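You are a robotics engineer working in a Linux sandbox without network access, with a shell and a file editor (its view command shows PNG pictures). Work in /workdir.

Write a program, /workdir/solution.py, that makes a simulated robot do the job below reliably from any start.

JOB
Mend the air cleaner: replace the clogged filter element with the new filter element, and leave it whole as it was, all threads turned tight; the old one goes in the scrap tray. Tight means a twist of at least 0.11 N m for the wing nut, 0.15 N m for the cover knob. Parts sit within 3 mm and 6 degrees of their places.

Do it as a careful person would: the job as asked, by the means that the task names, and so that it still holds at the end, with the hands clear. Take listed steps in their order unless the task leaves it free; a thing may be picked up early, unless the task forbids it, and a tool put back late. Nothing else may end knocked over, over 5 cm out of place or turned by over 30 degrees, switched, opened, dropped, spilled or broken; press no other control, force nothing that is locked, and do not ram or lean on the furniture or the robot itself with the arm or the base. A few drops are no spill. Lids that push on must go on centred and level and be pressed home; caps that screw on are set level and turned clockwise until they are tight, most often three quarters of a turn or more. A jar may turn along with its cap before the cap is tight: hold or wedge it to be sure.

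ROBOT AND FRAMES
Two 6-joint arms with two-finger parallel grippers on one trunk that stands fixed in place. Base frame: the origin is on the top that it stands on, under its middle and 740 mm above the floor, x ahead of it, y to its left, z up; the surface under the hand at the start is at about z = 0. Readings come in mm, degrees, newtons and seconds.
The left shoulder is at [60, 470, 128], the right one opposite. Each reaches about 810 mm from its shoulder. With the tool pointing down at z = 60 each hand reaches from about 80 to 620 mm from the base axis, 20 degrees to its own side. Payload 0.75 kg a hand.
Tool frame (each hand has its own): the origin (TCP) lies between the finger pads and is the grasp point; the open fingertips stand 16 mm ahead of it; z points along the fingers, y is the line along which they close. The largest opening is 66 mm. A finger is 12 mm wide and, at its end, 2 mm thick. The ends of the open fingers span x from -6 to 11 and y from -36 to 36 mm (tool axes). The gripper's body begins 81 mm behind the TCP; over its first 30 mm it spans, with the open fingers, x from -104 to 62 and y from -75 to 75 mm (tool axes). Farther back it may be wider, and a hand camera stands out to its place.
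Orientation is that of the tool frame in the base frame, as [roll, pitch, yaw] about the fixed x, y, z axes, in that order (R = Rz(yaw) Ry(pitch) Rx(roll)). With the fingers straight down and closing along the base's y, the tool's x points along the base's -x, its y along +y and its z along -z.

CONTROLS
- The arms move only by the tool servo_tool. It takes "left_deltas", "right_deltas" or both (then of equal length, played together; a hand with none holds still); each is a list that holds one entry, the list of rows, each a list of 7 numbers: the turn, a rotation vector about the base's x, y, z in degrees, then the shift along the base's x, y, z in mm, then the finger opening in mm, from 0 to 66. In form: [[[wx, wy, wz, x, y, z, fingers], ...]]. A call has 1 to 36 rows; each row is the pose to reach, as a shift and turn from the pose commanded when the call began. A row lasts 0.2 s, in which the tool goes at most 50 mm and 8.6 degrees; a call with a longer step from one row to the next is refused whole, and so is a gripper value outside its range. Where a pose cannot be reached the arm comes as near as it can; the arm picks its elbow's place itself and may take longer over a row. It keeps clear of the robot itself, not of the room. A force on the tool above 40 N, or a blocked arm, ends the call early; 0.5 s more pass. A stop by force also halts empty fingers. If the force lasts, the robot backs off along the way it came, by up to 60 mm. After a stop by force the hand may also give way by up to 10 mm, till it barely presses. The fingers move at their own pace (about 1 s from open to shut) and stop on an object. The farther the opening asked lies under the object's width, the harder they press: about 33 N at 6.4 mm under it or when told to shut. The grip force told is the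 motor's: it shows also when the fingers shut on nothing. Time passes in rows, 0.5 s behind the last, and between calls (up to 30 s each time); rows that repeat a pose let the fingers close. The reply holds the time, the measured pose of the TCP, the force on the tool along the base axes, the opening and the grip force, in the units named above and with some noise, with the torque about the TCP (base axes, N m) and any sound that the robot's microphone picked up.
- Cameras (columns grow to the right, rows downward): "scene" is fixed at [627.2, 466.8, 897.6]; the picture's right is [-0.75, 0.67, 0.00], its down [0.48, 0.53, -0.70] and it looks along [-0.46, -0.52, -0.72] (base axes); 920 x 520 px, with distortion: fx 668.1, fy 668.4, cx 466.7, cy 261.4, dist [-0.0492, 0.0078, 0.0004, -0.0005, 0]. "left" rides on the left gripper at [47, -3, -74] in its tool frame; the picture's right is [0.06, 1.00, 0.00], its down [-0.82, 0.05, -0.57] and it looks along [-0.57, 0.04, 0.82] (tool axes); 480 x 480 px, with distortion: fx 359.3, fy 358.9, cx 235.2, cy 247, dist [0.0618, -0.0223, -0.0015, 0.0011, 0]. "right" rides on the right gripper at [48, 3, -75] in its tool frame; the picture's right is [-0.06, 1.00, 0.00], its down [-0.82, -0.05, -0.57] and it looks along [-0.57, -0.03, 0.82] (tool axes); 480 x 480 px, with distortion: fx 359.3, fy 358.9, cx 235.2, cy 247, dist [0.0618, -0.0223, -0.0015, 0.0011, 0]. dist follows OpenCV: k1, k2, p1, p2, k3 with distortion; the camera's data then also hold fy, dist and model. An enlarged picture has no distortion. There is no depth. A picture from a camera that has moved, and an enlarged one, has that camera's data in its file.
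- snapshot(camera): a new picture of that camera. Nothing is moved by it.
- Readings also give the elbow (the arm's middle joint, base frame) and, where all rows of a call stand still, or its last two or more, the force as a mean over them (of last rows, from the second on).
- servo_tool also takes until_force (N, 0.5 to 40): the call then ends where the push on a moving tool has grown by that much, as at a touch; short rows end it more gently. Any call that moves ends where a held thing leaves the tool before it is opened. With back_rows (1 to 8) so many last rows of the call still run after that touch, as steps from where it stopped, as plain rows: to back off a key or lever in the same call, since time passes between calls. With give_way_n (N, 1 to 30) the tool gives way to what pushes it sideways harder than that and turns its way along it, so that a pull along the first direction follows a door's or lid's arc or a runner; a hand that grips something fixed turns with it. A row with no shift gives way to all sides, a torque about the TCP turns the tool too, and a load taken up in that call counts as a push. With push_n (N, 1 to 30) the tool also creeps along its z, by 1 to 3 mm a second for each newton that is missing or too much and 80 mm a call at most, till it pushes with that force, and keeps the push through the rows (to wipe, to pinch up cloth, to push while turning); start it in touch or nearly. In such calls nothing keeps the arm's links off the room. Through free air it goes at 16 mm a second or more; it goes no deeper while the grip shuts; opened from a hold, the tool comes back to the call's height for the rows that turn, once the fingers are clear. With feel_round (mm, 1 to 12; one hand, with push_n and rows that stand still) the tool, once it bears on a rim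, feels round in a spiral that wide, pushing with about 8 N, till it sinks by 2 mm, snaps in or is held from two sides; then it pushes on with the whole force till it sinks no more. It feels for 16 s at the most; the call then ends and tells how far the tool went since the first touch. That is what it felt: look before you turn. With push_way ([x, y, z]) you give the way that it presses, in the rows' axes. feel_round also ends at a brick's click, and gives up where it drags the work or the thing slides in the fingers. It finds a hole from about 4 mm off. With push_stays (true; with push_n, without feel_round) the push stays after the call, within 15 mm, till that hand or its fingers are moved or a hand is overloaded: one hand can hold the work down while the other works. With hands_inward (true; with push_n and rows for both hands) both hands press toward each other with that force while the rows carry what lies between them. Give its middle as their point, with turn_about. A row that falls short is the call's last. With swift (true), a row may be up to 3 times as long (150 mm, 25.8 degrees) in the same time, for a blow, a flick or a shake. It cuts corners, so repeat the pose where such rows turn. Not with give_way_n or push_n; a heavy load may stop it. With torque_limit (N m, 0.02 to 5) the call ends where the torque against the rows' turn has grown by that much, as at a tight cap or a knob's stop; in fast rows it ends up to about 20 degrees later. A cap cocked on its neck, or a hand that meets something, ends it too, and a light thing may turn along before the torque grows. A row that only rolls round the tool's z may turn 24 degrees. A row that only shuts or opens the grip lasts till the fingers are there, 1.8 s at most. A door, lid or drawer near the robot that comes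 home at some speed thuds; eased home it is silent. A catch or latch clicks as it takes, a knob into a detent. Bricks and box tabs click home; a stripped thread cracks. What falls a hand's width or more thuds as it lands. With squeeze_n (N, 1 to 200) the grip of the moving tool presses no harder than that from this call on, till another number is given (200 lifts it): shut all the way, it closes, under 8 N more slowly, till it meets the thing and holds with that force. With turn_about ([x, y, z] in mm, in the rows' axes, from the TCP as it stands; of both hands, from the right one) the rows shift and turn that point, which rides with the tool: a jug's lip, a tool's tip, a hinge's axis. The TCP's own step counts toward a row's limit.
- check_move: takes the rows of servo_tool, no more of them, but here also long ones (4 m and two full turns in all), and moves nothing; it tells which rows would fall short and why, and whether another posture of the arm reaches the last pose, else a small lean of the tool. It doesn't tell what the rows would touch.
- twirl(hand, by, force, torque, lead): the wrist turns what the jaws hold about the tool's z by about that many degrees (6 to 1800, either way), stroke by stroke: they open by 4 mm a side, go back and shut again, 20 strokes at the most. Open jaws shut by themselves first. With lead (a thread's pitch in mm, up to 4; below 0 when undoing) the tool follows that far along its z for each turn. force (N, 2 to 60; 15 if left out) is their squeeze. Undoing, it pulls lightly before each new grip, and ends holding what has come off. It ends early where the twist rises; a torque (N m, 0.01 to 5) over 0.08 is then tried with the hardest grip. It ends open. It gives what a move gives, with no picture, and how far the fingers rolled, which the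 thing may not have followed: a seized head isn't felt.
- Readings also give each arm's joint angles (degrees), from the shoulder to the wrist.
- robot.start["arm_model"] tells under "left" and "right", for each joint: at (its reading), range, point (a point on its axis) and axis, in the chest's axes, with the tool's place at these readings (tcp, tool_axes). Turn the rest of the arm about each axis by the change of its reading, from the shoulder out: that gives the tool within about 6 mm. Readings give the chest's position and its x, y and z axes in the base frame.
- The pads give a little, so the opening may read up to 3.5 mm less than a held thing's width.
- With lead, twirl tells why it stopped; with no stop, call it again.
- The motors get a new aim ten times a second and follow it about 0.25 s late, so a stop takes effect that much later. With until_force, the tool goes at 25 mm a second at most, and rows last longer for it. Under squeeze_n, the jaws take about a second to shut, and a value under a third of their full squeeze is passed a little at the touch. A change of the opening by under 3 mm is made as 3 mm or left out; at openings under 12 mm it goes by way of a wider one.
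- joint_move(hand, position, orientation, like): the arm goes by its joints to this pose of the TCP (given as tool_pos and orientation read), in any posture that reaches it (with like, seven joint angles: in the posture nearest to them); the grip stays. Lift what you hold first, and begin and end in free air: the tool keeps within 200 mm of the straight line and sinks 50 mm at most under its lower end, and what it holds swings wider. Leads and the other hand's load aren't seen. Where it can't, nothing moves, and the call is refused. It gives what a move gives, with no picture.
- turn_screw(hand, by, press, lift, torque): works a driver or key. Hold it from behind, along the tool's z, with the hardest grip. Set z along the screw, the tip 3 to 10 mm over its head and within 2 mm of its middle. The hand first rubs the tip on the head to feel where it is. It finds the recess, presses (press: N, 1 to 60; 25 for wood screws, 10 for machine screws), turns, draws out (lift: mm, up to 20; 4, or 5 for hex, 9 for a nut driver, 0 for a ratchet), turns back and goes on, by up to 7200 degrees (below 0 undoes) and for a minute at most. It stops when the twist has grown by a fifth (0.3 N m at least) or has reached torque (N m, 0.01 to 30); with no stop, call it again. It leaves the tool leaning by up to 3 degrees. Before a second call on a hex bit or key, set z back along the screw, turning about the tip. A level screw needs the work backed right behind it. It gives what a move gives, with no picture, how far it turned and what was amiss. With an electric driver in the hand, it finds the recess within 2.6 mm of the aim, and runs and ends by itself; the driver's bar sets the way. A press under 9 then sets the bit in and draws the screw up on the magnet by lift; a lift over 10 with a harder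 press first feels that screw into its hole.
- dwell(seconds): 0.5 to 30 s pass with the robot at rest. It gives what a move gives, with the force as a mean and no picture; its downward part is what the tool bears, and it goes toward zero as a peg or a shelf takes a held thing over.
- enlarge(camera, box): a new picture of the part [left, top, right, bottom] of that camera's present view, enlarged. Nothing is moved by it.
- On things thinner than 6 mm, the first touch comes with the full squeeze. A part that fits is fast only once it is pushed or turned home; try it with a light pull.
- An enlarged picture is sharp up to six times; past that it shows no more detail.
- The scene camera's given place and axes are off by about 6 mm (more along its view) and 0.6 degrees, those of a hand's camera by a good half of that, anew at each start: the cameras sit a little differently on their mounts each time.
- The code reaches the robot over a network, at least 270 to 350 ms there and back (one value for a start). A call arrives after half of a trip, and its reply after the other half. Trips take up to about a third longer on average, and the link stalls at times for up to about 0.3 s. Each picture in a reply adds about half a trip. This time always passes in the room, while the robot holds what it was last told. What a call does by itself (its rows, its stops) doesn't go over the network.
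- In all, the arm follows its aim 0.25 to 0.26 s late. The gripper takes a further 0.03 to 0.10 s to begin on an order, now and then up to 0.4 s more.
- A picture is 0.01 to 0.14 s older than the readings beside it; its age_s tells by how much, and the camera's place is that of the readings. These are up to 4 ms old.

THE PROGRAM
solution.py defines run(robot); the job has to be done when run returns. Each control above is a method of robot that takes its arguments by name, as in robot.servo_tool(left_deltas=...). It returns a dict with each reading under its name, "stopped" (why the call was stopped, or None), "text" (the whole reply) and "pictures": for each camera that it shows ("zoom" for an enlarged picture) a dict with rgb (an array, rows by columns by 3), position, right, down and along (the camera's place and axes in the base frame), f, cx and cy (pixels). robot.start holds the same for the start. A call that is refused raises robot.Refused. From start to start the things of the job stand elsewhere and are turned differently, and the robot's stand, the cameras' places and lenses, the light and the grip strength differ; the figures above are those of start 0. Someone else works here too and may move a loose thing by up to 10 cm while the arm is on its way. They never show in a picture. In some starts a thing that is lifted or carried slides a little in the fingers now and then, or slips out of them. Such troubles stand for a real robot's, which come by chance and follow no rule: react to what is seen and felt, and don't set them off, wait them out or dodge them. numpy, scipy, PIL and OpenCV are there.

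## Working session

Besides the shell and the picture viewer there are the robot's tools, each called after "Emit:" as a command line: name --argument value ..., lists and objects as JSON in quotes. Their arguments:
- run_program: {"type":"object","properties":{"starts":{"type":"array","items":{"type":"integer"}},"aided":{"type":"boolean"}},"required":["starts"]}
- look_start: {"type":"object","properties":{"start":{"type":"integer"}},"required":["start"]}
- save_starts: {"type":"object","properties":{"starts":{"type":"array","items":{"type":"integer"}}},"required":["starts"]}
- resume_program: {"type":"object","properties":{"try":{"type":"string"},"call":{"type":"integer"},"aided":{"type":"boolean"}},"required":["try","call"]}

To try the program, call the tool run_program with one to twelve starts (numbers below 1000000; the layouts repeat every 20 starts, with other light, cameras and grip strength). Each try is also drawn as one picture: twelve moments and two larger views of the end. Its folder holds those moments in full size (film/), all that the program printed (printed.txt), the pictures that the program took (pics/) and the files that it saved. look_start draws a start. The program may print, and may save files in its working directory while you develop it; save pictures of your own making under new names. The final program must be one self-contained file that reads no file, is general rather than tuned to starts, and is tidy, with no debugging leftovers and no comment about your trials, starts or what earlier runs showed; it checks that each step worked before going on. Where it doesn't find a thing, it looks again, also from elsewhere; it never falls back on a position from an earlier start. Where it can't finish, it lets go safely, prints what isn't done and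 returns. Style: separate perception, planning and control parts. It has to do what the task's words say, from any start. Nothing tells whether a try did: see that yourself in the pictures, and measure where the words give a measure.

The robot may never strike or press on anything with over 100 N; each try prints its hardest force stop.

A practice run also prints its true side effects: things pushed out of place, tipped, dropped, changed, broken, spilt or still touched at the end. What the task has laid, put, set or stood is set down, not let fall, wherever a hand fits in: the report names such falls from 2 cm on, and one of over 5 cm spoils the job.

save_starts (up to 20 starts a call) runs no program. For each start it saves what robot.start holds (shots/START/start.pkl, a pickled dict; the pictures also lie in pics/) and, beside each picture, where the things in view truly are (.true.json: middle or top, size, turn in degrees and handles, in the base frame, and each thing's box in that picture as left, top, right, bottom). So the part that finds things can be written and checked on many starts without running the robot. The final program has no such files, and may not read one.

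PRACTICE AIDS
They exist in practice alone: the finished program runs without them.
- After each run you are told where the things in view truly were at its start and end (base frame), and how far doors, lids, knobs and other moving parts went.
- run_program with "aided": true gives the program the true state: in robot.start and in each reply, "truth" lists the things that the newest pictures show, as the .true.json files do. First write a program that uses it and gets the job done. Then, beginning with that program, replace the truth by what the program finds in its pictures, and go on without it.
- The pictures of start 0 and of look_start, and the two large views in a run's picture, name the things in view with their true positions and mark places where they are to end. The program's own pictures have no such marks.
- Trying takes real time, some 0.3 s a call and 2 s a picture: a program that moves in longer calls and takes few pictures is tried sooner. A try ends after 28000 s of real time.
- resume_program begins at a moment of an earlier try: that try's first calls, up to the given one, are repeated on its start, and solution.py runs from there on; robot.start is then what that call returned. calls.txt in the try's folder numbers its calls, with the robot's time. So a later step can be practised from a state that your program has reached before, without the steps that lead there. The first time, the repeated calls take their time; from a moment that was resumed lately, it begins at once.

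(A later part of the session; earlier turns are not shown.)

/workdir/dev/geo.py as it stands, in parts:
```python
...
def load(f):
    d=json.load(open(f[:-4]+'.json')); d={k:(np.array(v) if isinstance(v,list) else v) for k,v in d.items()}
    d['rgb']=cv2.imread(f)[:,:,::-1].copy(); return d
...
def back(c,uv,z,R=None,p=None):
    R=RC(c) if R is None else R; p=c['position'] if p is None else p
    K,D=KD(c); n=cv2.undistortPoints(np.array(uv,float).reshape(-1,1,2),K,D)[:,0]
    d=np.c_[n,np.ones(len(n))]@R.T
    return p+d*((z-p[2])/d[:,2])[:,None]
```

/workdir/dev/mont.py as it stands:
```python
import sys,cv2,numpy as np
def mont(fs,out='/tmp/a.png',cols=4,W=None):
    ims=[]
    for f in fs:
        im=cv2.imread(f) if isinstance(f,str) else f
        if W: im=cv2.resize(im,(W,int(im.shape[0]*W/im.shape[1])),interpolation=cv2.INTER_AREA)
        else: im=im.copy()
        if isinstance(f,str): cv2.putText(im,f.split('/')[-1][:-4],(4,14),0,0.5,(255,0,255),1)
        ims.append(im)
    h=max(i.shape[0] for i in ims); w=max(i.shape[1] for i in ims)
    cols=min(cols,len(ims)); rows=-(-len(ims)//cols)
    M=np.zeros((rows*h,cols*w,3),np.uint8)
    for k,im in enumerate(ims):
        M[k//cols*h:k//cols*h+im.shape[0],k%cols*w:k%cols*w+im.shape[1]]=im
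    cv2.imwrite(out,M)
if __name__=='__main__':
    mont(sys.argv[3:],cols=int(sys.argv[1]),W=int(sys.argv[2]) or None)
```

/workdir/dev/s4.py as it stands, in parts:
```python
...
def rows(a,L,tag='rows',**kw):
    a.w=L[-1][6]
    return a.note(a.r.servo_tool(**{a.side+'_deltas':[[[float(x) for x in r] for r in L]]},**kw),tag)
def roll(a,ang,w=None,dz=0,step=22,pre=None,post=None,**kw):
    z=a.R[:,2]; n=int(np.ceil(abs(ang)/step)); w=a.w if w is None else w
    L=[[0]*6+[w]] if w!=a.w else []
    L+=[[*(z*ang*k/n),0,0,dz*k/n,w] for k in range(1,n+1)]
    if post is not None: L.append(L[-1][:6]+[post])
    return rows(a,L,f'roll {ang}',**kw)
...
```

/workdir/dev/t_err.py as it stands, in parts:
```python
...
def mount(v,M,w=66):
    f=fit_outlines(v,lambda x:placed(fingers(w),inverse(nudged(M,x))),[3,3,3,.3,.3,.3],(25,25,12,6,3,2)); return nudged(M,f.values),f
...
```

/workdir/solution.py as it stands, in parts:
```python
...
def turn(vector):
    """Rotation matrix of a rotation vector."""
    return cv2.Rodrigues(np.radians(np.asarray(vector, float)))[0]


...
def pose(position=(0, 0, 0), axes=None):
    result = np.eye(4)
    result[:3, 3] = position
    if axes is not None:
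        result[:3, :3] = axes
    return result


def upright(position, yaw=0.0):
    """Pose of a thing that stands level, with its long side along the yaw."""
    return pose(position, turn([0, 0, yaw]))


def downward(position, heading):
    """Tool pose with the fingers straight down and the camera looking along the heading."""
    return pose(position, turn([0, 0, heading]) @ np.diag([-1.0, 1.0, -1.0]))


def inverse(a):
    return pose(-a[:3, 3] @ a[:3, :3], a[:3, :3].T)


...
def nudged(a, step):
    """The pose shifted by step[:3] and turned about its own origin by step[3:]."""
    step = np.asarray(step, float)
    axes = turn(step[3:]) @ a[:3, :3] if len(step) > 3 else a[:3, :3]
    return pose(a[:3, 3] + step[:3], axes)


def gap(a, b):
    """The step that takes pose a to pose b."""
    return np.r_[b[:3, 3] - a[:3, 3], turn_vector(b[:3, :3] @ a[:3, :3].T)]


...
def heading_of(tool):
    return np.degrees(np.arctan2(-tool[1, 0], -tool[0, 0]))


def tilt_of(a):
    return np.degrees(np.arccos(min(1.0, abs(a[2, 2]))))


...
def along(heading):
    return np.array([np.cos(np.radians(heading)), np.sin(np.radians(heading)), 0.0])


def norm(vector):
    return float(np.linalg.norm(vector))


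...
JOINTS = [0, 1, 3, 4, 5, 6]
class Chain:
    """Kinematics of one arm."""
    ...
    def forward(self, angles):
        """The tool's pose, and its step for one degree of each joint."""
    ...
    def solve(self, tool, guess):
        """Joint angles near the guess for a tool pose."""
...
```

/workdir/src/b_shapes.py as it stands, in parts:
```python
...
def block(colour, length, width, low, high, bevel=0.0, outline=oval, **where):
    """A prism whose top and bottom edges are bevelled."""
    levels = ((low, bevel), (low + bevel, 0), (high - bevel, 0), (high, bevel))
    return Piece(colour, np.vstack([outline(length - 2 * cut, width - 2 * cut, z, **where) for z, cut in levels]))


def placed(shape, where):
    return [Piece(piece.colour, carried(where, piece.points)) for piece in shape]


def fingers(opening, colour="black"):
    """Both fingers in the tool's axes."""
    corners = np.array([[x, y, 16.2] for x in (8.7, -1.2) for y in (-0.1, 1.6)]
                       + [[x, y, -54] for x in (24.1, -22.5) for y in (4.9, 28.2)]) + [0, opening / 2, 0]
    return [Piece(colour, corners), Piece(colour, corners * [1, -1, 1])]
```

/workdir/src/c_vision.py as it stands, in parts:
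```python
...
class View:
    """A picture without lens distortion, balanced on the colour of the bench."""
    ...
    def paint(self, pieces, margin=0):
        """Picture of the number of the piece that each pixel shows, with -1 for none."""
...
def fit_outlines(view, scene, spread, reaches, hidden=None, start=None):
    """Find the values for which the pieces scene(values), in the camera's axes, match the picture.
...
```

```bash
cd /workdir
cat >> src/b_shapes.py <<'E'


PLATE = [block("green", 190, 120, 0, 10, 0.5, oblong)] + [
    block("grey", 8.7, 8.7, 10, 16.5, 0.8, centre=(i * 83.1, j * 48.1)) for i in (1, -1) for j in (1, -1)
] + [block(None, 127, 84, 10, 30)]
STUD_TIP = 117.0

Part = namedtuple("Part", "name shape seat hold width opening squeeze")
KNOB = Part("cover knob", [block("black", 18, 18, 0, 6), block("black", 34.2, 34.2, 5.3, 22, 3.7)],
            seat=110, hold=25, width=33, opening=52, squeeze=200)
COVER = Part("cover", [block("red", 118.2, 76, 3, 49), block("red", 67.6, 52.6, 45, 84, 3.3)],
             seat=26, hold=78, width=51.5, opening=66, squeeze=200)
NUT = Part("wing nut", [block("grey", 16, 16, 0, 9), block("grey", 38, 3, 5, 18, outline=oblong)],
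           seat=84, hold=18.2, width=15, opening=50, squeeze=200)
WASHER = Part("wide washer", [block("yellow", 35, 35, 0, 4)],
              seat=80, hold=17, width=34, opening=52, squeeze=200)
SEAL = Part("sealing washer", [block("blue", 28, 28, 0, 8)],
            seat=72, hold=18.5, width=27, opening=44, squeeze=10)
SLEEVE = Part("foam sleeve", [block("grey", 96, 58, 0, 34)],
              seat=26, hold=36, width=57.5, opening=66, squeeze=8)
OLD_ELEMENT = Part("clogged filter element", [block("brown", 83, 45, 0, 46)],
                   seat=26, hold=48, width=44, opening=62, squeeze=12)
NEW_ELEMENT = Part("new filter element", [block("orange", 83, 45, 0, 46)],
                   seat=26, hold=48, width=44, opening=62, squeeze=12)


def stack(*parts):
    """The cleaner with these parts in their places."""
    return PLATE + [piece for part in parts for piece in placed(part.shape, pose([0, 0, part.seat]))]
E
cat > src/f_arm.py <<'E'


class Arm:
    """Moves one arm in true coordinates, against the errors of its readings and its friction."""

    SLACK = np.array([0, 0.8, 0.55, 0, 0.3, 0])
    SAG = np.array([0, 0.5, -0.2, 0.1, 0.9, 0])

    def __init__(self, robot, side):
        self.robot, self.side = robot, side
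        self.chain = Chain(robot.start, side)
        self.shoulder = self.chain.points[1]
        self._note(robot.start)
        self.command = downward(self.read[:3, 3], 0) if tilt_of(self.read) < 2 else self.read
        self.opening = self.width
        self.way = 0
        self.errors = np.zeros(13)
        self.told_mount = inverse(self.read) @ View(robot.start["pictures"][side]).told
        self.mount = self.told_mount
        self.gains = None

    def _note(self, reply):
        def reading(name):
            return np.array(reply[f"{self.side}_{name}"], float)

        self.read = pose(reading("tool_pos"), Rotation.from_euler("xyz", reading("orientation"), True).as_matrix())
        self.angles = reading("joint angles")[JOINTS]
        self.width = float(reading("width"))
        self.force = reading("contact_force")
        self.torque = reading("torque")
        self.stopped = reply["stopped"]

    def corrected(self, read, errors=None, angles=None):
        """The true tool pose for a pose as it is read."""
        errors = self.errors if errors is None else errors
        angles = self.chain.solve(read, self.angles) if angles is None else angles
        tool = self.chain.forward(angles + errors[:6])[0] @ inverse(self.chain.forward(angles)[0]) @ read
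        return nudged(tool, errors[6:9]) @ pose([*errors[9:11], 0], turn([*errors[11:13], 0]))

    @property
    def tool(self):
        return self.corrected(self.read)

    def _posture(self, tool):
        """Joint angles for a tool pose that points about downward."""
        reached = self.chain.forward(self.angles)[0]
        angles = self.angles
        for share in (0.25, 0.5, 0.75, 1.0):
            heading = heading_of(reached) * (1 - share) + heading_of(tool) * share
            angles = self.chain.solve(downward(reached[:3, 3] * (1 - share) + tool[:3, 3] * share, heading), angles)
        return self.chain.solve(tool, angles)

    def _command_for(self, tool, way):
        """The command that holds the tool at a true pose while it rises (1) or sinks (-1)."""
        read = tool
        angles = self._posture(read)
        for _ in range(3):
            read = nudged(read, gap(self.corrected(read, angles=angles), tool))
            angles = self.chain.solve(read, angles)
        return nudged(read, self._lead(angles) * way - self.chain.forward(angles)[1] @ self.SAG)

    def _lead(self, angles):
        """How far the command has to run ahead of a rising tool."""
        slopes = self.chain.forward(angles)[1]
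        rates = np.linalg.lstsq(slopes, [0, 0, 1, 0, 0, 0], rcond=1e-6)[0]
        return slopes @ (self.SLACK * np.clip(rates / 0.02, -1, 1))

    def play(self, rows, **options):
        """Run (command, opening) rows. Tells whether they ran to their end."""
        for first in range(0, len(rows), 36):
            batch = rows[first:first + 36]
            deltas = [[*np.roll(gap(self.command, command), 3).tolist(), float(opening)] for command, opening in batch]
            self._note(self.robot.servo_tool(**{f"{self.side}_deltas": [deltas]}, **options))
            self.command, self.opening = batch[-1]
            if self.stopped:
                self.command, self.way = self.read, 0
                return False
        return True

    def _line(self, start, end, speed):
        """Commands from start to end that never swing the camera's view round by the back."""
        level = [inverse(downward(p[:3, 3], heading_of(p))) @ p for p in (start, end)]
        lean = gap(*level)[3:]
        swing = heading_of(end) - heading_of(start)
        count = int(np.ceil(max(norm(end[:3, 3] - start[:3, 3]) / speed, (abs(swing) + norm(lean)) / 8, 1)))
        return [downward(start[:3, 3] * (1 - share) + end[:3, 3] * share, heading_of(start) + swing * share)
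                @ nudged(level[0], np.r_[0, 0, 0, lean * share]) for share in np.arange(1, count + 1) / count]

    def travel(self, *tools, way=-1, speed=35, opening=None):
        """Go through free air by way of these true poses, to within some millimetres."""
        opening = self.opening if opening is None else opening
        commands = [self.command]
        for tool in tools:
            commands += self._line(commands[-1], self._command_for(tool, way), speed)
        self.way = way
        return self.play([(command, opening) for command in commands[1:]])

    def step(self, shift, **options):
        """Shift the command, first taking up the joints' friction if the tool changes its way."""
        shift = np.r_[shift, np.zeros(6 - len(shift))]
        way = int(np.sign(shift[2])) or self.way
        start = nudged(self.command, self._lead(self.angles) * (way - self.way))
        count = int(np.ceil(max(norm(shift[:3]) / 12, norm(shift[3:]) / 5, 1)))
        self.way = way
        return self.play([(nudged(start, shift * (k + 1) / count), self.opening) for k in range(count)], **options)

    def glide(self, target, longest=8.0, steer=True, patience=4.0, level=False):
        """Rise or sink to a true pose in steps that each make up for the sideways error of the last.

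        Returns how far short of the target's height the tool was held up, or 0.
        """
        way = np.sign(target[2, 3] - self.tool[2, 3])
        owed = 0.0
        for count in range(60):
            error = gap(self.tool, target)
            left = error[2] * way
            if left < 0.6:
                return 0.0
            if owed > patience:
                break
            length = min(longest, max(0.6 * left, min(left, 2.0)))
            sideways = np.clip(error[:2], -4, 4) if steer else np.zeros(2)
            height = self.read[2, 3]
            if not self.step(np.r_[sideways, way * length, error[3:] * (level and count == 0)]):
                break
            owed = max(0.0, owed + length - way * (self.read[2, 3] - height) - 0.1 * length)
        return abs(target[2, 3] - self.tool[2, 3])

    def hover(self, target, height, opening=None):
        """Come down to a height over the target, with the hand set true, ready to glide."""
        self.travel(nudged(target, [0, 0, height + 14]), opening=opening)
        self.step([0, 0, -7])
        error = gap(self.tool, nudged(target, [0, 0, height]))
        self.step(np.r_[error[:2], min(error[2], -4), error[3:]])

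    def grip(self, opening, squeeze=200):
        self.play([(self.command, opening)], squeeze_n=squeeze)

    def roll_rows(self, start, angle, opening, rise=0.0, pace=22.0):
        """Rows that turn the tool about its own axis, anticlockwise as seen from above."""
        count = int(np.ceil(abs(angle) / pace))
        return [(nudged(start @ pose(axes=turn([0, 0, -angle * k / count])), [0, 0, rise * k / count]), opening)
                for k in range(1, count + 1)]

    def look(self):
        """A picture from the hand's camera, and the true pose of that camera."""
        view = View(self.robot.snapshot(camera=self.side)["pictures"][self.side], self.gains)
        self.gains = view.gains
        self.read = view.told @ inverse(self.told_mount)
        return view, self.tool @ self.mount

    def fit_errors(self, sightings):
        """Explain sightings (pose as read, joint angles, true pose) by offsets of joints, base and tool."""
        spread = np.r_[[3] * 6, 25, 25, 3, 0.7, 0.7, 0.2, 0.2]

        def misses(errors):
            gaps = [gap(self.corrected(read, errors, angles), true) / [0.3, 0.3, 0.3, 0.12, 0.12, 0.12]
                    for read, angles, true in sightings]
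            return np.r_[np.ravel(gaps), errors / spread]

        self.errors = least_squares(misses, self.errors, loss="soft_l1", f_scale=2, x_scale=spread).x
E
cat > dev/hook.py <<'E'


# ---- dev hook ----
import pickle as _pk, sys as _sys
np.set_printoptions(precision=2, suppress=True, linewidth=200)
LOG=[]; _F=open('dev.txt','w')
def say(*a):
    print(' '.join(' '.join(str(x).split()) for x in a),file=_F,flush=True)
class Spy:
    def __init__(s,robot): s.r=robot; s.start=robot.start; s.Refused=robot.Refused; s.n=0; s.truth=robot.start.get('truth',[]); s.t=0
    def __getattr__(s,name):
        def f(**kw):
            r=getattr(s.r,name)(**kw); s.n+=1
            if 'truth' in r and r.get('pictures'): s.truth=r['truth']
            s.t=r.get('time',s.t); s.last=r
            return r
        return f
def truth(robot,name):
    for t in robot.truth:
        if name in t['name']: return t
def tr(robot,*names):
    for t in robot.truth:
        if any(n in t['name'] for n in names): say('   TRUE',t['name'],t.get('centre'),'yaw',t['yaw'],'tilt',t.get('tilt'),t.get('foot_top_z'))
_play=Arm.play
def play(s,rows,**o):
    ok=_play(s,rows,**o); T=s.tool; f=_sys._getframe(1); st=[]
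    while f and len(st)<3 and f.f_code.co_name not in('run','<module>'): st.append(f.f_code.co_name); f=f.f_back
    snd=[l for l in s.robot.last['text'].split('\n') if not l.startswith(('left_','right_','chest','time'))]
    say(s.robot.n,'t%.0f'%s.robot.t,s.side[0],'<'.join(st),np.round(T[:3,3],1),'h%.0f'%heading_of(T),'tl%.1f'%tilt_of(T),'lag',np.round((s.command-s.read)[:3,3],1),'F',s.force,'Tz',s.torque[2],'w',s.width,s.stopped or '',[x for x in snd if x and 'stopped' not in x] or '')
    return ok
Arm.play=play
_look=Arm.look
def look(s):
    v,c=_look(s); f=_sys._getframe(1)
    LOG.append(dict(n=s.robot.n,side=s.side,pic=s.robot.last['pictures'][s.side],truth=s.robot.last.get('truth'),camera=c,mount=s.mount,tool=s.tool,read=s.read,width=s.width,by=f.f_code.co_name,tag=TAG[0],gains=v.gains))
    return v,c
TAG=['']
Arm.look=look
def save(): _pk.dump(LOG,open('log.pkl','wb'))
E
cat > dev/x4.py <<'E'
def calibrate(a,C,H,sg):
    S=[]
    for k,(h,d,z) in enumerate(((H,90,215),(H+25*sg,180,180),(H-25*sg,170,180),(H-65*sg,40,190),(H+70*sg,25,185),(H,20,172))):
        a.travel(downward(C[:3,3]-along(h)*d+[0,0,z],h),way=0); v,cam=a.look()
        if k==0:
            f=fit_outlines(v,lambda x:placed(fingers(a.width),inverse(nudged(a.told_mount,x))),[3,3,3,.3,.3,.3],(25,25,12,6,3,2)); a.mount=nudged(a.told_mount,f.values); say('mount',f)
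        hid=v.paint(placed(fingers(a.width),inverse(a.mount)),3)>=0; T=a.tool
        f=fit_outlines(v,lambda x:placed(stack(COVER,KNOB),inverse(nudged(T,x)@a.mount)@C),[10,10,10,3,3,3],(50,40,30,20,12,6,3,2)[0 if k==0 else 3:],hid)
        S.append((a.read,a.chain.solve(a.read,a.angles),nudged(T,f.values))); a.fit_errors(S); say('sight',f,a.errors)
def watch(b,tag=''):
    TAG[0]=tag; b.look(); b.robot.enlarge(camera=b.side,box=[170,150,310,290])
def run(robot):
    robot=Spy(robot)
    try:
        C=upright(truth(robot,'cover')['centre'][:2]+[0],90); N=truth(robot,'new')
        sg=1 if N['centre'][1]>0 else -1; H=-90*sg; c=C[:3,3]
        a=Arm(robot,'left' if sg>0 else 'right'); b=Arm(robot,'right' if sg>0 else 'left')
        b.travel(downward([200,-sg*380,250],0),way=0); a.travel(downward([220,sg*330,250],0),way=0)
        calibrate(a,C,H,sg)
        a.robot.mark=a.robot.n; say('STATE',repr(a.errors.tolist()),repr(a.mount.tolist()))
        spots={KNOB.name:(100,10),NUT.name:(100,70),WASHER.name:(100,130),SEAL.name:(40,150),COVER.name:(120,290),SLEEVE.name:(-110,130),OLD_ELEMENT.name:(120,-90)}
        def spot(p): return c+[spots[p.name][0],spots[p.name][1]*sg,0]
        def at(p,z,h=H): return downward(np.array(p)+[0,0,z],h)
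        def park(p,tag):
            a.step([0,0,max(2,132+p.hold-a.tool[2,3])]); TAG[0]='held '+p.name; a.look(); tr(robot,tag)
            a.travel(at(spot(p),132+p.hold)); a.hover(at(spot(p),p.hold),30); r=a.glide(at(spot(p),p.hold-4),patience=3); say('down',r,a.tool[2,3]-p.hold)
            a.grip(p.opening); a.step([0,0,60]); TAG[0]='parked '+p.name; a.look(); tr(robot,tag); a.step([0,0,150-a.tool[2,3]+10])
        def unscrew(p,tag,pitch,first):
            lo,hi=(-120,60) if sg>0 else (-60,120)
            a.hover(at(c,p.seat+p.hold),35,p.opening); TAG[0]='over '+p.name; a.look(); a.glide(at(c,p.seat+p.hold)); a.grip(0); TAG[0]='on '+p.name; a.look()
            turned=0; h=H
            for k in range(20):
                a.play(a.roll_rows(a.command,hi-h,0,pitch*(hi-h)/360)); turned+=hi-h
                if k>=first:
                    T=a.tool; r=a.glide(nudged(T,[0,0,5]),longest=3,steer=False,patience=3.5); say('pull',turned,r); a.look(); tr(robot,tag)
                    if r==0: break
                    a.step([0,0,-3])
                a.play([(a.command,p.opening)]+a.roll_rows(a.command,-180,p.opening)); h=lo
                e=gap(a.tool,at(c,p.seat+p.hold+pitch*turned/360)); say('off',e[:3])
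                a.grip(0)
            a.glide(at(c,STUD_TIP+8+p.hold)); a.travel(at(c,132+p.hold))
        unscrew(KNOB,'knob',1,10); park(KNOB,'knob')
        def off(p,tag):
            a.travel(at(c,160),opening=p.opening); a.hover(at(c,p.seat+p.hold),max(30,122+16-p.seat-p.hold),p.opening); TAG[0]='over '+p.name; a.look()
            say('glide',a.glide(at(c,p.seat+p.hold))); a.grip(0,p.squeeze); TAG[0]='on '+p.name; a.look()
            say('lift',a.glide(at(c,STUD_TIP+8+p.hold),longest=12,patience=6)); park(p,tag)
        off(COVER,'cleaner cover'); a.travel(at(c,160))
        unscrew(NUT,'wing',1.25,7); park(NUT,'wing')
        off(WASHER,'wide'); off(SEAL,'seal'); off(SLEEVE,'foam'); off(OLD_ELEMENT,'clog')
        for h,d,z in ((H,0,150),(H,60,170),(H+50*sg,30,160)):
            a.travel(at(c-along(h)*d,z,h)); TAG[0]='bare'; a.look()
    finally: save()
E
cat > dev/build.sh <<'E'
cd /workdir; cat src/[a-y]_*.py "$@" > solution.py
E
sh dev/build.sh dev/hook.py dev/x4.py; python3 -c "
import pickle,numpy as np
for i in range(20):
    import json; t=json.load(open(f'shots/{i}/pics/000_scene.true.json')); t=t if isinstance(t,list) else t.get('things',t)
    g=lambda n:[np.array((x.get('centre') or x.get('top'))[:2]) for x in t if n in x['name']]
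    c=(g('cover') or [None])[0]; print(i,c,g('new'),g('leaf'),None if c is None else [int(np.hypot(*(c-[60,s*470]))) for s in (1,-1)])
" | sed 's/array//g'
```

```text
0 [170. -70.] [([ 122., -273.])] [] [551, 414]
1 [ 220. -120.] [([ 119., -272.])] [] [611, 384]
2 [ 120. -120.] [([  55., -270.])] [] [593, 355]
3 [180.  20.] [([213., 212.])] [([503., 149.])] [465, 504]
4 [180.  20.] [([121., 232.])] [([571., -17.])] [465, 504]
5 [170. -20.] [([ 307., -102.])] [] [502, 463]
6 [230.  70.] [([338., 220.])] [([522., 189.])] [434, 566]
7 [230.  70.] [([370., 182.])] [([627., 146.])] [434, 566]
8 [230.  70.] [([313., 246.])] [([563.,  10.])] [434, 566]
9 [180.  20.] [([299., 342.])] [([544., -98.])] [465, 504]
10 [230.  70.] [([345., 239.])] [([598.,  67.])] [434, 566]
11 [220. -20.] [([  64., -262.])] [] [515, 477]
12 [230.  70.] [([229., 246.])] [([561., -10.])] [434, 566]
13 [130. -30.] [([251., 271.])] [([461., -89.])] [504, 445]
14 [ 170. -120.] [([  61., -198.])] [] [600, 366]
15 [230.  70.] [([326., 200.])] [([552., 152.])] [434, 566]
16 [220. -20.] [([ 295., -177.])] [] [515, 477]
17 [130.  70.] [([321., 250.])] [([509.,  27.])] [406, 544]
18 [180. 120.] [([328., 159.])] [([551., 183.])] [370, 602]
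19 [230.  70.] [([359., 153.])] [([603., 168.])] [434, 566]
```

Emit:
run_program --starts '[4]' --aided true

```text
start 4: the program ran to its end; ended at 456 s after 305 calls; force stops 5, the hardest at 50 N; side effects: none; picture: runs/016_start4/film.png
truly, at the start (base frame, mm): new filter element middle [121.0, 232.0, 23.0], turned 24.0 degrees; air cleaner cover middle [180.0, 20.0, 68.0], turned -90.0 degrees; cover knob middle [180.0, 20.0, 121.0], turned -90.0 degrees; scrap top [300.0, -250.0, 4.0], turned -90.0 degrees; scrap tray middle [300.0, -250.0, 15.0], turned -90.0 degrees; leaflet middle [571.0, -17.0, 133.0], turned -96.0 degrees
truly, at the end (base frame, mm): new filter element middle [121.0, 232.0, 23.0], turned 24.0 degrees; foam sleeve middle [71.0, 149.0, 17.0], turned -91.0 degrees; wide washer middle [181.0, 20.0, 82.0], turned -24.0 degrees; air cleaner cover middle [298.0, 128.0, 42.0], turned -96.0 degrees; wing nut middle [180.0, 20.0, 93.0], turned -67.0 degrees; clogged filter element middle [180.0, 21.0, 49.0], turned -88.0 degrees; scrap top [300.0, -250.0, 4.0], turned -90.0 degrees; scrap tray middle [300.0, -250.0, 15.0], turned -90.0 degrees; leaflet middle [571.0, -17.0, 133.0], turned -96.0 degrees
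```

```bash
cd /workdir; d=$(ls -d runs/* | tail -1); ls $d; head -75 $d/dev.txt | cut -c1-200
```

```text
calls.txt
dev.txt
film
film.png
log.pkl
pics
printed.txt
solution.py
1 t2 r travel [ 201.8 -379.3 257.3] h0 tl0.8 lag [-0.3 -0.2 -6.9] F [3.6 3.3 4. ] Tz -0.01 w 66.0  ["right joints allow a turn about the tool's z of: [140.0, -200.0]"]
2 t5 l travel [220.7 328.9 255.1] h0 tl0.4 lag [ 0.6 0.4 -4.3] F [ 4.2 -3.7 5.7] Tz 0.04 w 66.0  ["left joints allow a turn about the tool's z of: [210.0, -130.0]"]
3 t8 l travel<calibrate [179.3 112.6 217.9] h-90 tl0.2 lag [ 1.6 -4.1 -0.6] F [-3. 8.8 -5.2] Tz 0.02 w 66.0  ["left joints allow a turn about the tool's z of: [150.0, -190.0]"]
mount Fit(values=array([-0.58, -0.74, -3.24, 0.2 , 0.16, -0.36]), support=np.float64(0.9517241379310345), error=0.07067346208526668, count=138)
sight Fit(values=array([-0.97, 4.86, -1.18, 1.45, 2.5 , 2.69]), support=np.float64(0.8356545961002786), error=0.3890843103592063, count=300) [-1.29 0.05 0.27 1.91 1.82 1.39 -0.26 -2.49 0.29 -0. -0. 0.
5 t10 l travel<calibrate [105.4 183.5 184.9] h-65 tl0.1 lag [-1. -2.2 -3.2] F [ 1.1 -7.6 3.7] Tz -0.03 w 66.0  ["left joints allow a turn about the tool's z of: [190.0, -160.0]"]
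sight Fit(values=array([ 0.66, 1.96, -0.2 , -0.05, 0.13, 0.18]), support=np.float64(0.7809798270893372), error=0.4220874539896098, count=271) [-0.36 -0.04 0.72 2.07 1.35 2.39 5.51 -0.65 2.01 0.22 0.35
7 t13 l travel<calibrate [249.4 177.9 183.4] h-115 tl0.2 lag [ 3.7 -5.2 -1.2] F [-5. 7.1 -4.2] Tz -0.01 w 66.0  ["left joints allow a turn about the tool's z of: [110.0, -230.0]"]
sight Fit(values=array([ 0.94, 0.43, 0.92, -0.35, -0.07, 0.02]), support=np.float64(0.7861271676300579), error=0.38732720810858845, count=272) [-0.32 0.13 0.55 2.27 1.27 2.42 6.79 0.7 2.27 0.5 -0.17 -
9 t16 l travel<calibrate [215.7 39.7 192.9] h-155 tl0.5 lag [ 1.5 -4.5 0.2] F [-3.6 11.8 -5.3] Tz 0.0 w 66.0  ["left joints allow a turn about the tool's z of: [80.0, -260.0]"]
sight Fit(values=array([-1.2 , -0.15, -0.77, 0.18, -0.16, -0.08]), support=np.float64(0.7606382978723404), error=0.3377218166271656, count=286) [-0.19 0.42 0.29 2.15 1.2 2.54 6.19 2.77 2.69 -0.05 0.2 
11 t21 l travel<calibrate [156.4 27.1 181. ] h-20 tl0.6 lag [ 0.8 -0.3 7.1] F [ 2.3 -5.7 -2.4] Tz -0.03 w 66.0  ["left joints allow a turn about the tool's z of: [230.0, -120.0]"]
sight Fit(values=array([ 2.39, 0.85, -0.31, 0.08, 0.42, -0.08]), support=np.float64(0.7057291666666666), error=0.6933342113668493, count=271) [-0.64 0.44 0.37 2.32 1.08 2.06 3.88 3.01 3.15 -0.96 0.71 
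13 t25 l travel<calibrate [178.7 38. 168.4] h-90 tl0.8 lag [2.2 0.3 6.7] F [ 3.7 -15.5 3.3] Tz 0.01 w 66.0  ["left joints allow a turn about the tool's z of: [150.0, -190.0]"]
sight Fit(values=array([ 0.73, -0.82, -1.05, -0.1 , -0.01, -0.04]), support=np.float64(0.8305555555555556), error=0.43499017742275686, count=299) [-0.79 0.48 0.23 2.31 1.17 1.9 2.78 2.87 2.54 -1.07 0.
STATE [-0.7933918215805529, 0.47875036072034094, 0.22805061907100035, 2.312159335878706, 1.168647935554726, 1.8957057406224, 2.778051040859363, 2.8735340435020684, 2.540516367058912, -1.06862678419454
15 t27 l travel<hover<unscrew [180.1 23.1 184. ] h-90 tl0.1 lag [ 0.5 -4.1 0.2] F [-2.9 12.8 -4.1] Tz 0.0 w 52.0  ["left joints allow a turn about the tool's z of: [150.0, -190.0]"]
16 t28 l step<hover<unscrew [180.4 20.9 183.1] h-90 tl0.4 lag [ 0.2 -1.9 -5.9] F [ 0.4 -1.5 5. ] Tz 0.01 w 52.0  ["left joints allow a turn about the tool's z of: [150.0, -190.0]"]
17 t29 l step<hover<unscrew [179.6 20.1 169.8] h-90 tl0.2 lag [ 0.6 -1.8 -5.7] F [ 0.8 -1.5 4.3] Tz 0.03 w 52.0  ["left joints allow a turn about the tool's z of: [150.0, -190.0]"]
19 t31 l step<glide<unscrew [179.9 19.4 161.5] h-90 tl0.2 lag [ 1.3 -2.1 -5.4] F [ 0. -1.8 5. ] Tz -0.04 w 52.0  ["left joints allow a turn about the tool's z of: [150.0, -190.0]"]
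20 t32 l step<glide<unscrew [179.7 19.5 153.3] h-90 tl0.2 lag [ 1.6 -1.5 -5.2] F [ 0.8 -1.3 4.7] Tz -0.01 w 52.0  ["left joints allow a turn about the tool's z of: [150.0, -190.0]"]
21 t33 l step<glide<unscrew [179.8 20.7 144.3] h-90 tl0.2 lag [ 1.8 -2.1 -4.2] F [ 0. -3. 4.1] Tz -0.02 w 52.0  ["left joints allow a turn about the tool's z of: [150.0, -190.0]"]
22 t34 l step<glide<unscrew [180.3 20.5 138.6] h-90 tl0.2 lag [ 1.5 -2.6 -4.1] F [ 0.3 -2. 4.5] Tz 0.0 w 52.0  ["left joints allow a turn about the tool's z of: [150.0, -190.0]"]
23 t35 l step<glide<unscrew [180.4 19.7 135.7] h-90 tl0.2 lag [ 1.1 -2.3 -3.3] F [-0.1 0.3 4.3] Tz -0.01 w 52.0  ["left joints allow a turn about the tool's z of: [150.0, -190.0]"]
24 t36 l step<glide<unscrew [180.5 19.6 135. ] h-90 tl0.2 lag [ 0.6 -1.9 -3.2] F [ 0. -3.4 3.7] Tz -0.02 w 52.0  ["left joints allow a turn about the tool's z of: [150.0, -190.0]"]
25 t38 l grip<unscrew [180. 19.8 134. ] h-90 tl0.1 lag [ 1.1 -2. -2.3] F [ 1.2 -5.7 6.9] Tz -0.01 w 34.4  ["left joints allow a turn about the tool's z of: [150.0, -190.0]"]
27 t40 l unscrew [178.1 19.8 134.1] h60 tl0.9 lag [ 1.9 0.5 -2.1] F [ 1. -3.1 -1.1] Tz -0.02 w 34.4  ["left joints allow a turn about the tool's z of: [310.0, -40.0]"]
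28 t44 l unscrew [178.5 20.6 133.6] h-119 tl0.3 lag [ 1.9 -3.1 -1.4] F [ 0.1 -0.6 0.8] Tz -0.03 w 52.4  ["left joints allow a turn about the tool's z of: [120.0, -220.0]"]
off [ 1.47 -0.56 1.84]
29 t45 l grip<unscrew [182. 21.1 133.5] h-119 tl0.2 lag [-1.6 -3.7 -1.3] F [ 0.3 4.4 -0.4] Tz 0.02 w 33.2  ["left joints allow a turn about the tool's z of: [120.0, -220.0]"]
30 t48 l unscrew [176.4 18. 133.7] h59 tl1.3 lag [ 3.6 2.3 -1.2] F [ 0.8 -6.1 -0.2] Tz -0.06 w 33.2  ["left joints allow a turn about the tool's z of: [310.0, -40.0]"]
31 t51 l unscrew [179.2 21.3 133.1] h-119 tl0.5 lag [ 1.2 -3.8 -0.4] F [-1.6 5.4 -0.3] Tz 0.05 w 52.2  ["left joints allow a turn about the tool's z of: [120.0, -220.0]"]
off [ 0.78 -1.27 2.85]
32 t53 l grip<unscrew [182.4 22.1 133.3] h-119 tl0.6 lag [-2. -4.7 -0.6] F [0. 0. 4.] Tz -0.02 w 32.4  ["left joints allow a turn about the tool's z of: [120.0, -220.0]"]
33 t55 l unscrew [175.7 17. 133.6] h59 tl1.2 lag [ 4.3 3.3 -0.6] F [ 1.1 -6. -0.3] Tz -0.08 w 32.4  ["left joints allow a turn about the tool's z of: [310.0, -40.0]"]
34 t58 l unscrew [179.2 20.3 133. ] h-119 tl0.3 lag [ 1.2 -2.8 0.2] F [-2.1 3.6 -1.2] Tz -0.05 w 52.4  ["left joints allow a turn about the tool's z of: [130.0, -220.0]"]
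off [ 0.77 -0.26 3.45]
35 t60 l grip<unscrew [182. 21.9 133. ] h-119 tl0.6 lag [-1.6 -4.4 0.2] F [0.5 1.8 0.3] Tz 0.05 w 32.1  ["left joints allow a turn about the tool's z of: [130.0, -220.0]"]
36 t62 l unscrew [176.3 17.3 133. ] h59 tl1.2 lag [3.7 3. 0.5] F [ 0.4 -1.4 -2.5] Tz -0.09 w 32.1  ["left joints allow a turn about the tool's z of: [310.0, -40.0]"]
37 t66 l unscrew [178.3 21.3 133.1] h-119 tl0.7 lag [ 2.1 -3.8 0.6] F [0.6 4.2 1.1] Tz 0.03 w 52.1  ["left joints allow a turn about the tool's z of: [120.0, -220.0]"]
off [ 1.69 -1.25 3.81]
38 t67 l grip<unscrew [181.4 21.8 133.1] h-119 tl0.6 lag [-1. -4.3 0.6] F [ 0.1 3.8 -0.2] Tz 0.07 w 32.0  ["left joints allow a turn about the tool's z of: [120.0, -220.0]"]
39 t70 l unscrew [176.7 17.6 133.4] h59 tl1.1 lag [3.3 2.7 0.6] F [ 1.6 -7.2 0.8] Tz -0.03 w 32.0  ["left joints allow a turn about the tool's z of: [310.0, -40.0]"]
40 t73 l unscrew [179.1 21.3 133.1] h-119 tl0.7 lag [ 1.3 -3.8 1.1] F [-1. 5.8 -2.5] Tz -0.01 w 52.0  ["left joints allow a turn about the tool's z of: [120.0, -220.0]"]
off [ 0.89 -1.25 4.31]
41 t75 l grip<unscrew [181.6 21.7 133.9] h-119 tl0.8 lag [-1.2 -4.3 0.3] F [0.8 1.2 2.3] Tz 0.03 w 32.1  ["left joints allow a turn about the tool's z of: [120.0, -220.0]"]
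42 t77 l unscrew [176.5 17.1 134.1] h60 tl1.0 lag [3.5 3.2 0.4] F [ 3.4 -12.7 -0.1] Tz -0.06 w 32.1  ["left joints allow a turn about the tool's z of: [310.0, -40.0]"]
43 t81 l unscrew [178.7 21.4 133.1] h-119 tl0.8 lag [ 1.7 -3.9 1.6] F [-1.5 4.1 -0.6] Tz 0.05 w 52.0  ["left joints allow a turn about the tool's z of: [120.0, -220.0]"]
off [ 1.3 -1.36 4.82]
44 t82 l grip<unscrew [181.5 21.9 133.7] h-119 tl0.8 lag [-1.1 -4.5 1. ] F [-1.4 9.4 0.2] Tz 0.0 w 32.3  ["left joints allow a turn about the tool's z of: [120.0, -220.0]"]
45 t85 l unscrew [176.8 17. 133.9] h60 tl1.2 lag [3.2 3.3 1.1] F [ 3.2 -11. -0.1] Tz -0.02 w 32.3  ["left joints allow a turn about the tool's z of: [310.0, -40.0]"]
46 t88 l unscrew [178.8 21.6 133.6] h-119 tl0.9 lag [ 1.6 -4.2 1.6] F [-1.7 6.1 -1.6] Tz 0.01 w 52.3  ["left joints allow a turn about the tool's z of: [120.0, -220.0]"]
off [ 1.21 -1.64 4.8 ]
47 t89 l grip<unscrew [181.2 21.7 134.5] h-119 tl0.7 lag [-0.8 -4.3 0.7] F [-1. 4.1 0.9] Tz -0.05 w 32.6  ["left joints allow a turn about the tool's z of: [120.0, -220.0]"]
48 t92 l unscrew [176.9 17.2 134.6] h59 tl1.1 lag [3.1 3.1 0.9] F [ 1.9 -10.2 0.5] Tz -0.05 w 32.5  ["left joints allow a turn about the tool's z of: [310.0, -40.0]"]
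49 t95 l unscrew [178.3 21.1 135.1] h-120 tl0.8 lag [ 2.1 -3.7 0.6] F [-2.8 11.8 -2.8] Tz 0.02 w 51.5  ["left joints allow a turn about the tool's z of: [120.0, -220.0]"]
off [ 1.7 -1.13 3.82]
50 t96 l grip<unscrew [181. 21.2 135.3] h-119 tl0.7 lag [-0.6 -3.8 0.4] F [-1. 2.7 1.6] Tz -0.01 w 32.9  ["left joints allow a turn about the tool's z of: [120.0, -220.0]"]
51 t99 l unscrew [177.4 17.7 135.7] h59 tl1.0 lag [2.6 2.6 0.3] F [ 3.8 -14.7 0.3] Tz -0.02 w 32.8  ["left joints allow a turn about the tool's z of: [310.0, -40.0]"]
52 t102 l unscrew [178.4 21.4 134.7] h-119 tl0.9 lag [ 2. -4. 1.5] F [-1. 2.1 0.1] Tz -0.02 w 51.8  ["left joints allow a turn about the tool's z of: [120.0, -220.0]"]
off [ 1.6 -1.43 4.7 ]
53 t104 l grip<unscrew [181.4 22.2 135.2] h-119 tl0.9 lag [-1. -4.8 1. ] F [0.2 3.1 1.3] Tz -0.04 w 32.9  ["left joints allow a turn about the tool's z of: [120.0, -220.0]"]
54 t106 l unscrew [177. 16.7 135.5] h59 tl1.3 lag [3. 3.6 1. ] F [ 1.3 -6.8 -3.1] Tz -0.06 w 32.9  ["left joints allow a turn about the tool's z of: [310.0, -40.0]"]
55 t109 l unscrew [178.5 21.3 135.3] h-119 tl0.8 lag [ 1.9 -3.9 1.4] F [-2.6 8.6 -4. ] Tz 0.0 w 51.9  ["left joints allow a turn about the tool's z of: [120.0, -220.0]"]
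off [ 1.5 -1.32 4.6 ]
56 t111 l grip<unscrew [181.4 21.8 135.9] h-119 tl0.9 lag [-1. -4.4 0.8] F [-0.9 8.1 0.2] Tz 0.01 w 33.1  ["left joints allow a turn about the tool's z of: [120.0, -220.0]"]
57 t114 l unscrew [176.9 17.1 136.2] h59 tl1.2 lag [3.1 3.2 0.8] F [ 0.6 -4. -2. ] Tz -0.06 w 33.0  ["left joints allow a turn about the tool's z of: [310.0, -40.0]"]
58 t115 l step<glide<unscrew [177.7 17.7 138.6] h60 tl0.9 lag [ 2.9 0.3 20.5] F [ 2.1 -6.9 -24.1] Tz -0.05 w 33.2  ["left joints allow a turn about the tool's z of: [310.0, -40.0]"]
59 t116 l step<glide<unscrew [177.6 17.7 139.1] h60 tl0.8 lag [ 3. 0.3 22. ] F [ 1.9 -5.4 -24.1] Tz -0.01 w 33.2  ["left joints allow a turn about the tool's z of: [310.0, -40.0]"]
60 t117 l step<glide<unscrew [178. 18. 141.6] h60 tl0.6 lag [ 2.6 -0. 21.5] F [ 1.3 -2.1 -25.4] Tz 0.03 w 32.7  ["left joints allow a turn about the tool's z of: [310.0, -40.0]"]
pull 1950 0.0
TRUE cover knob [180.0, 20.0, 127.0] yaw 93.0 tilt 0 [116.0, 138.0]
62 t119 l step<glide<unscrew [178.3 18.8 144.1] h60 tl0.4 lag [ 3.6 1. 24.4] F [ 2.2 -8.7 -23.9] Tz 0.04 w 31.9  ["left joints allow a turn about the tool's z of: [300.0, -40.0]"]
63 t120 l step<glide<unscrew [178.8 20. 147.1] h60 tl0.5 lag [ 4.8 1. 25. ] F [ 2.6 -12.6 -18.1] Tz 0.01 w 31.3  ["left joints allow a turn about the tool's z of: [300.0, -40.0]"]
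64 t121 l step<glide<unscrew [179.4 20.6 148.5] h60 tl0.6 lag [ 5.4 0.4 25.6] F [ 2.2 -12.9 -17.6] Tz 0.0 w 30.9  ["left joints allow a turn about the tool's z of: [300.0, -40.0]"]
```

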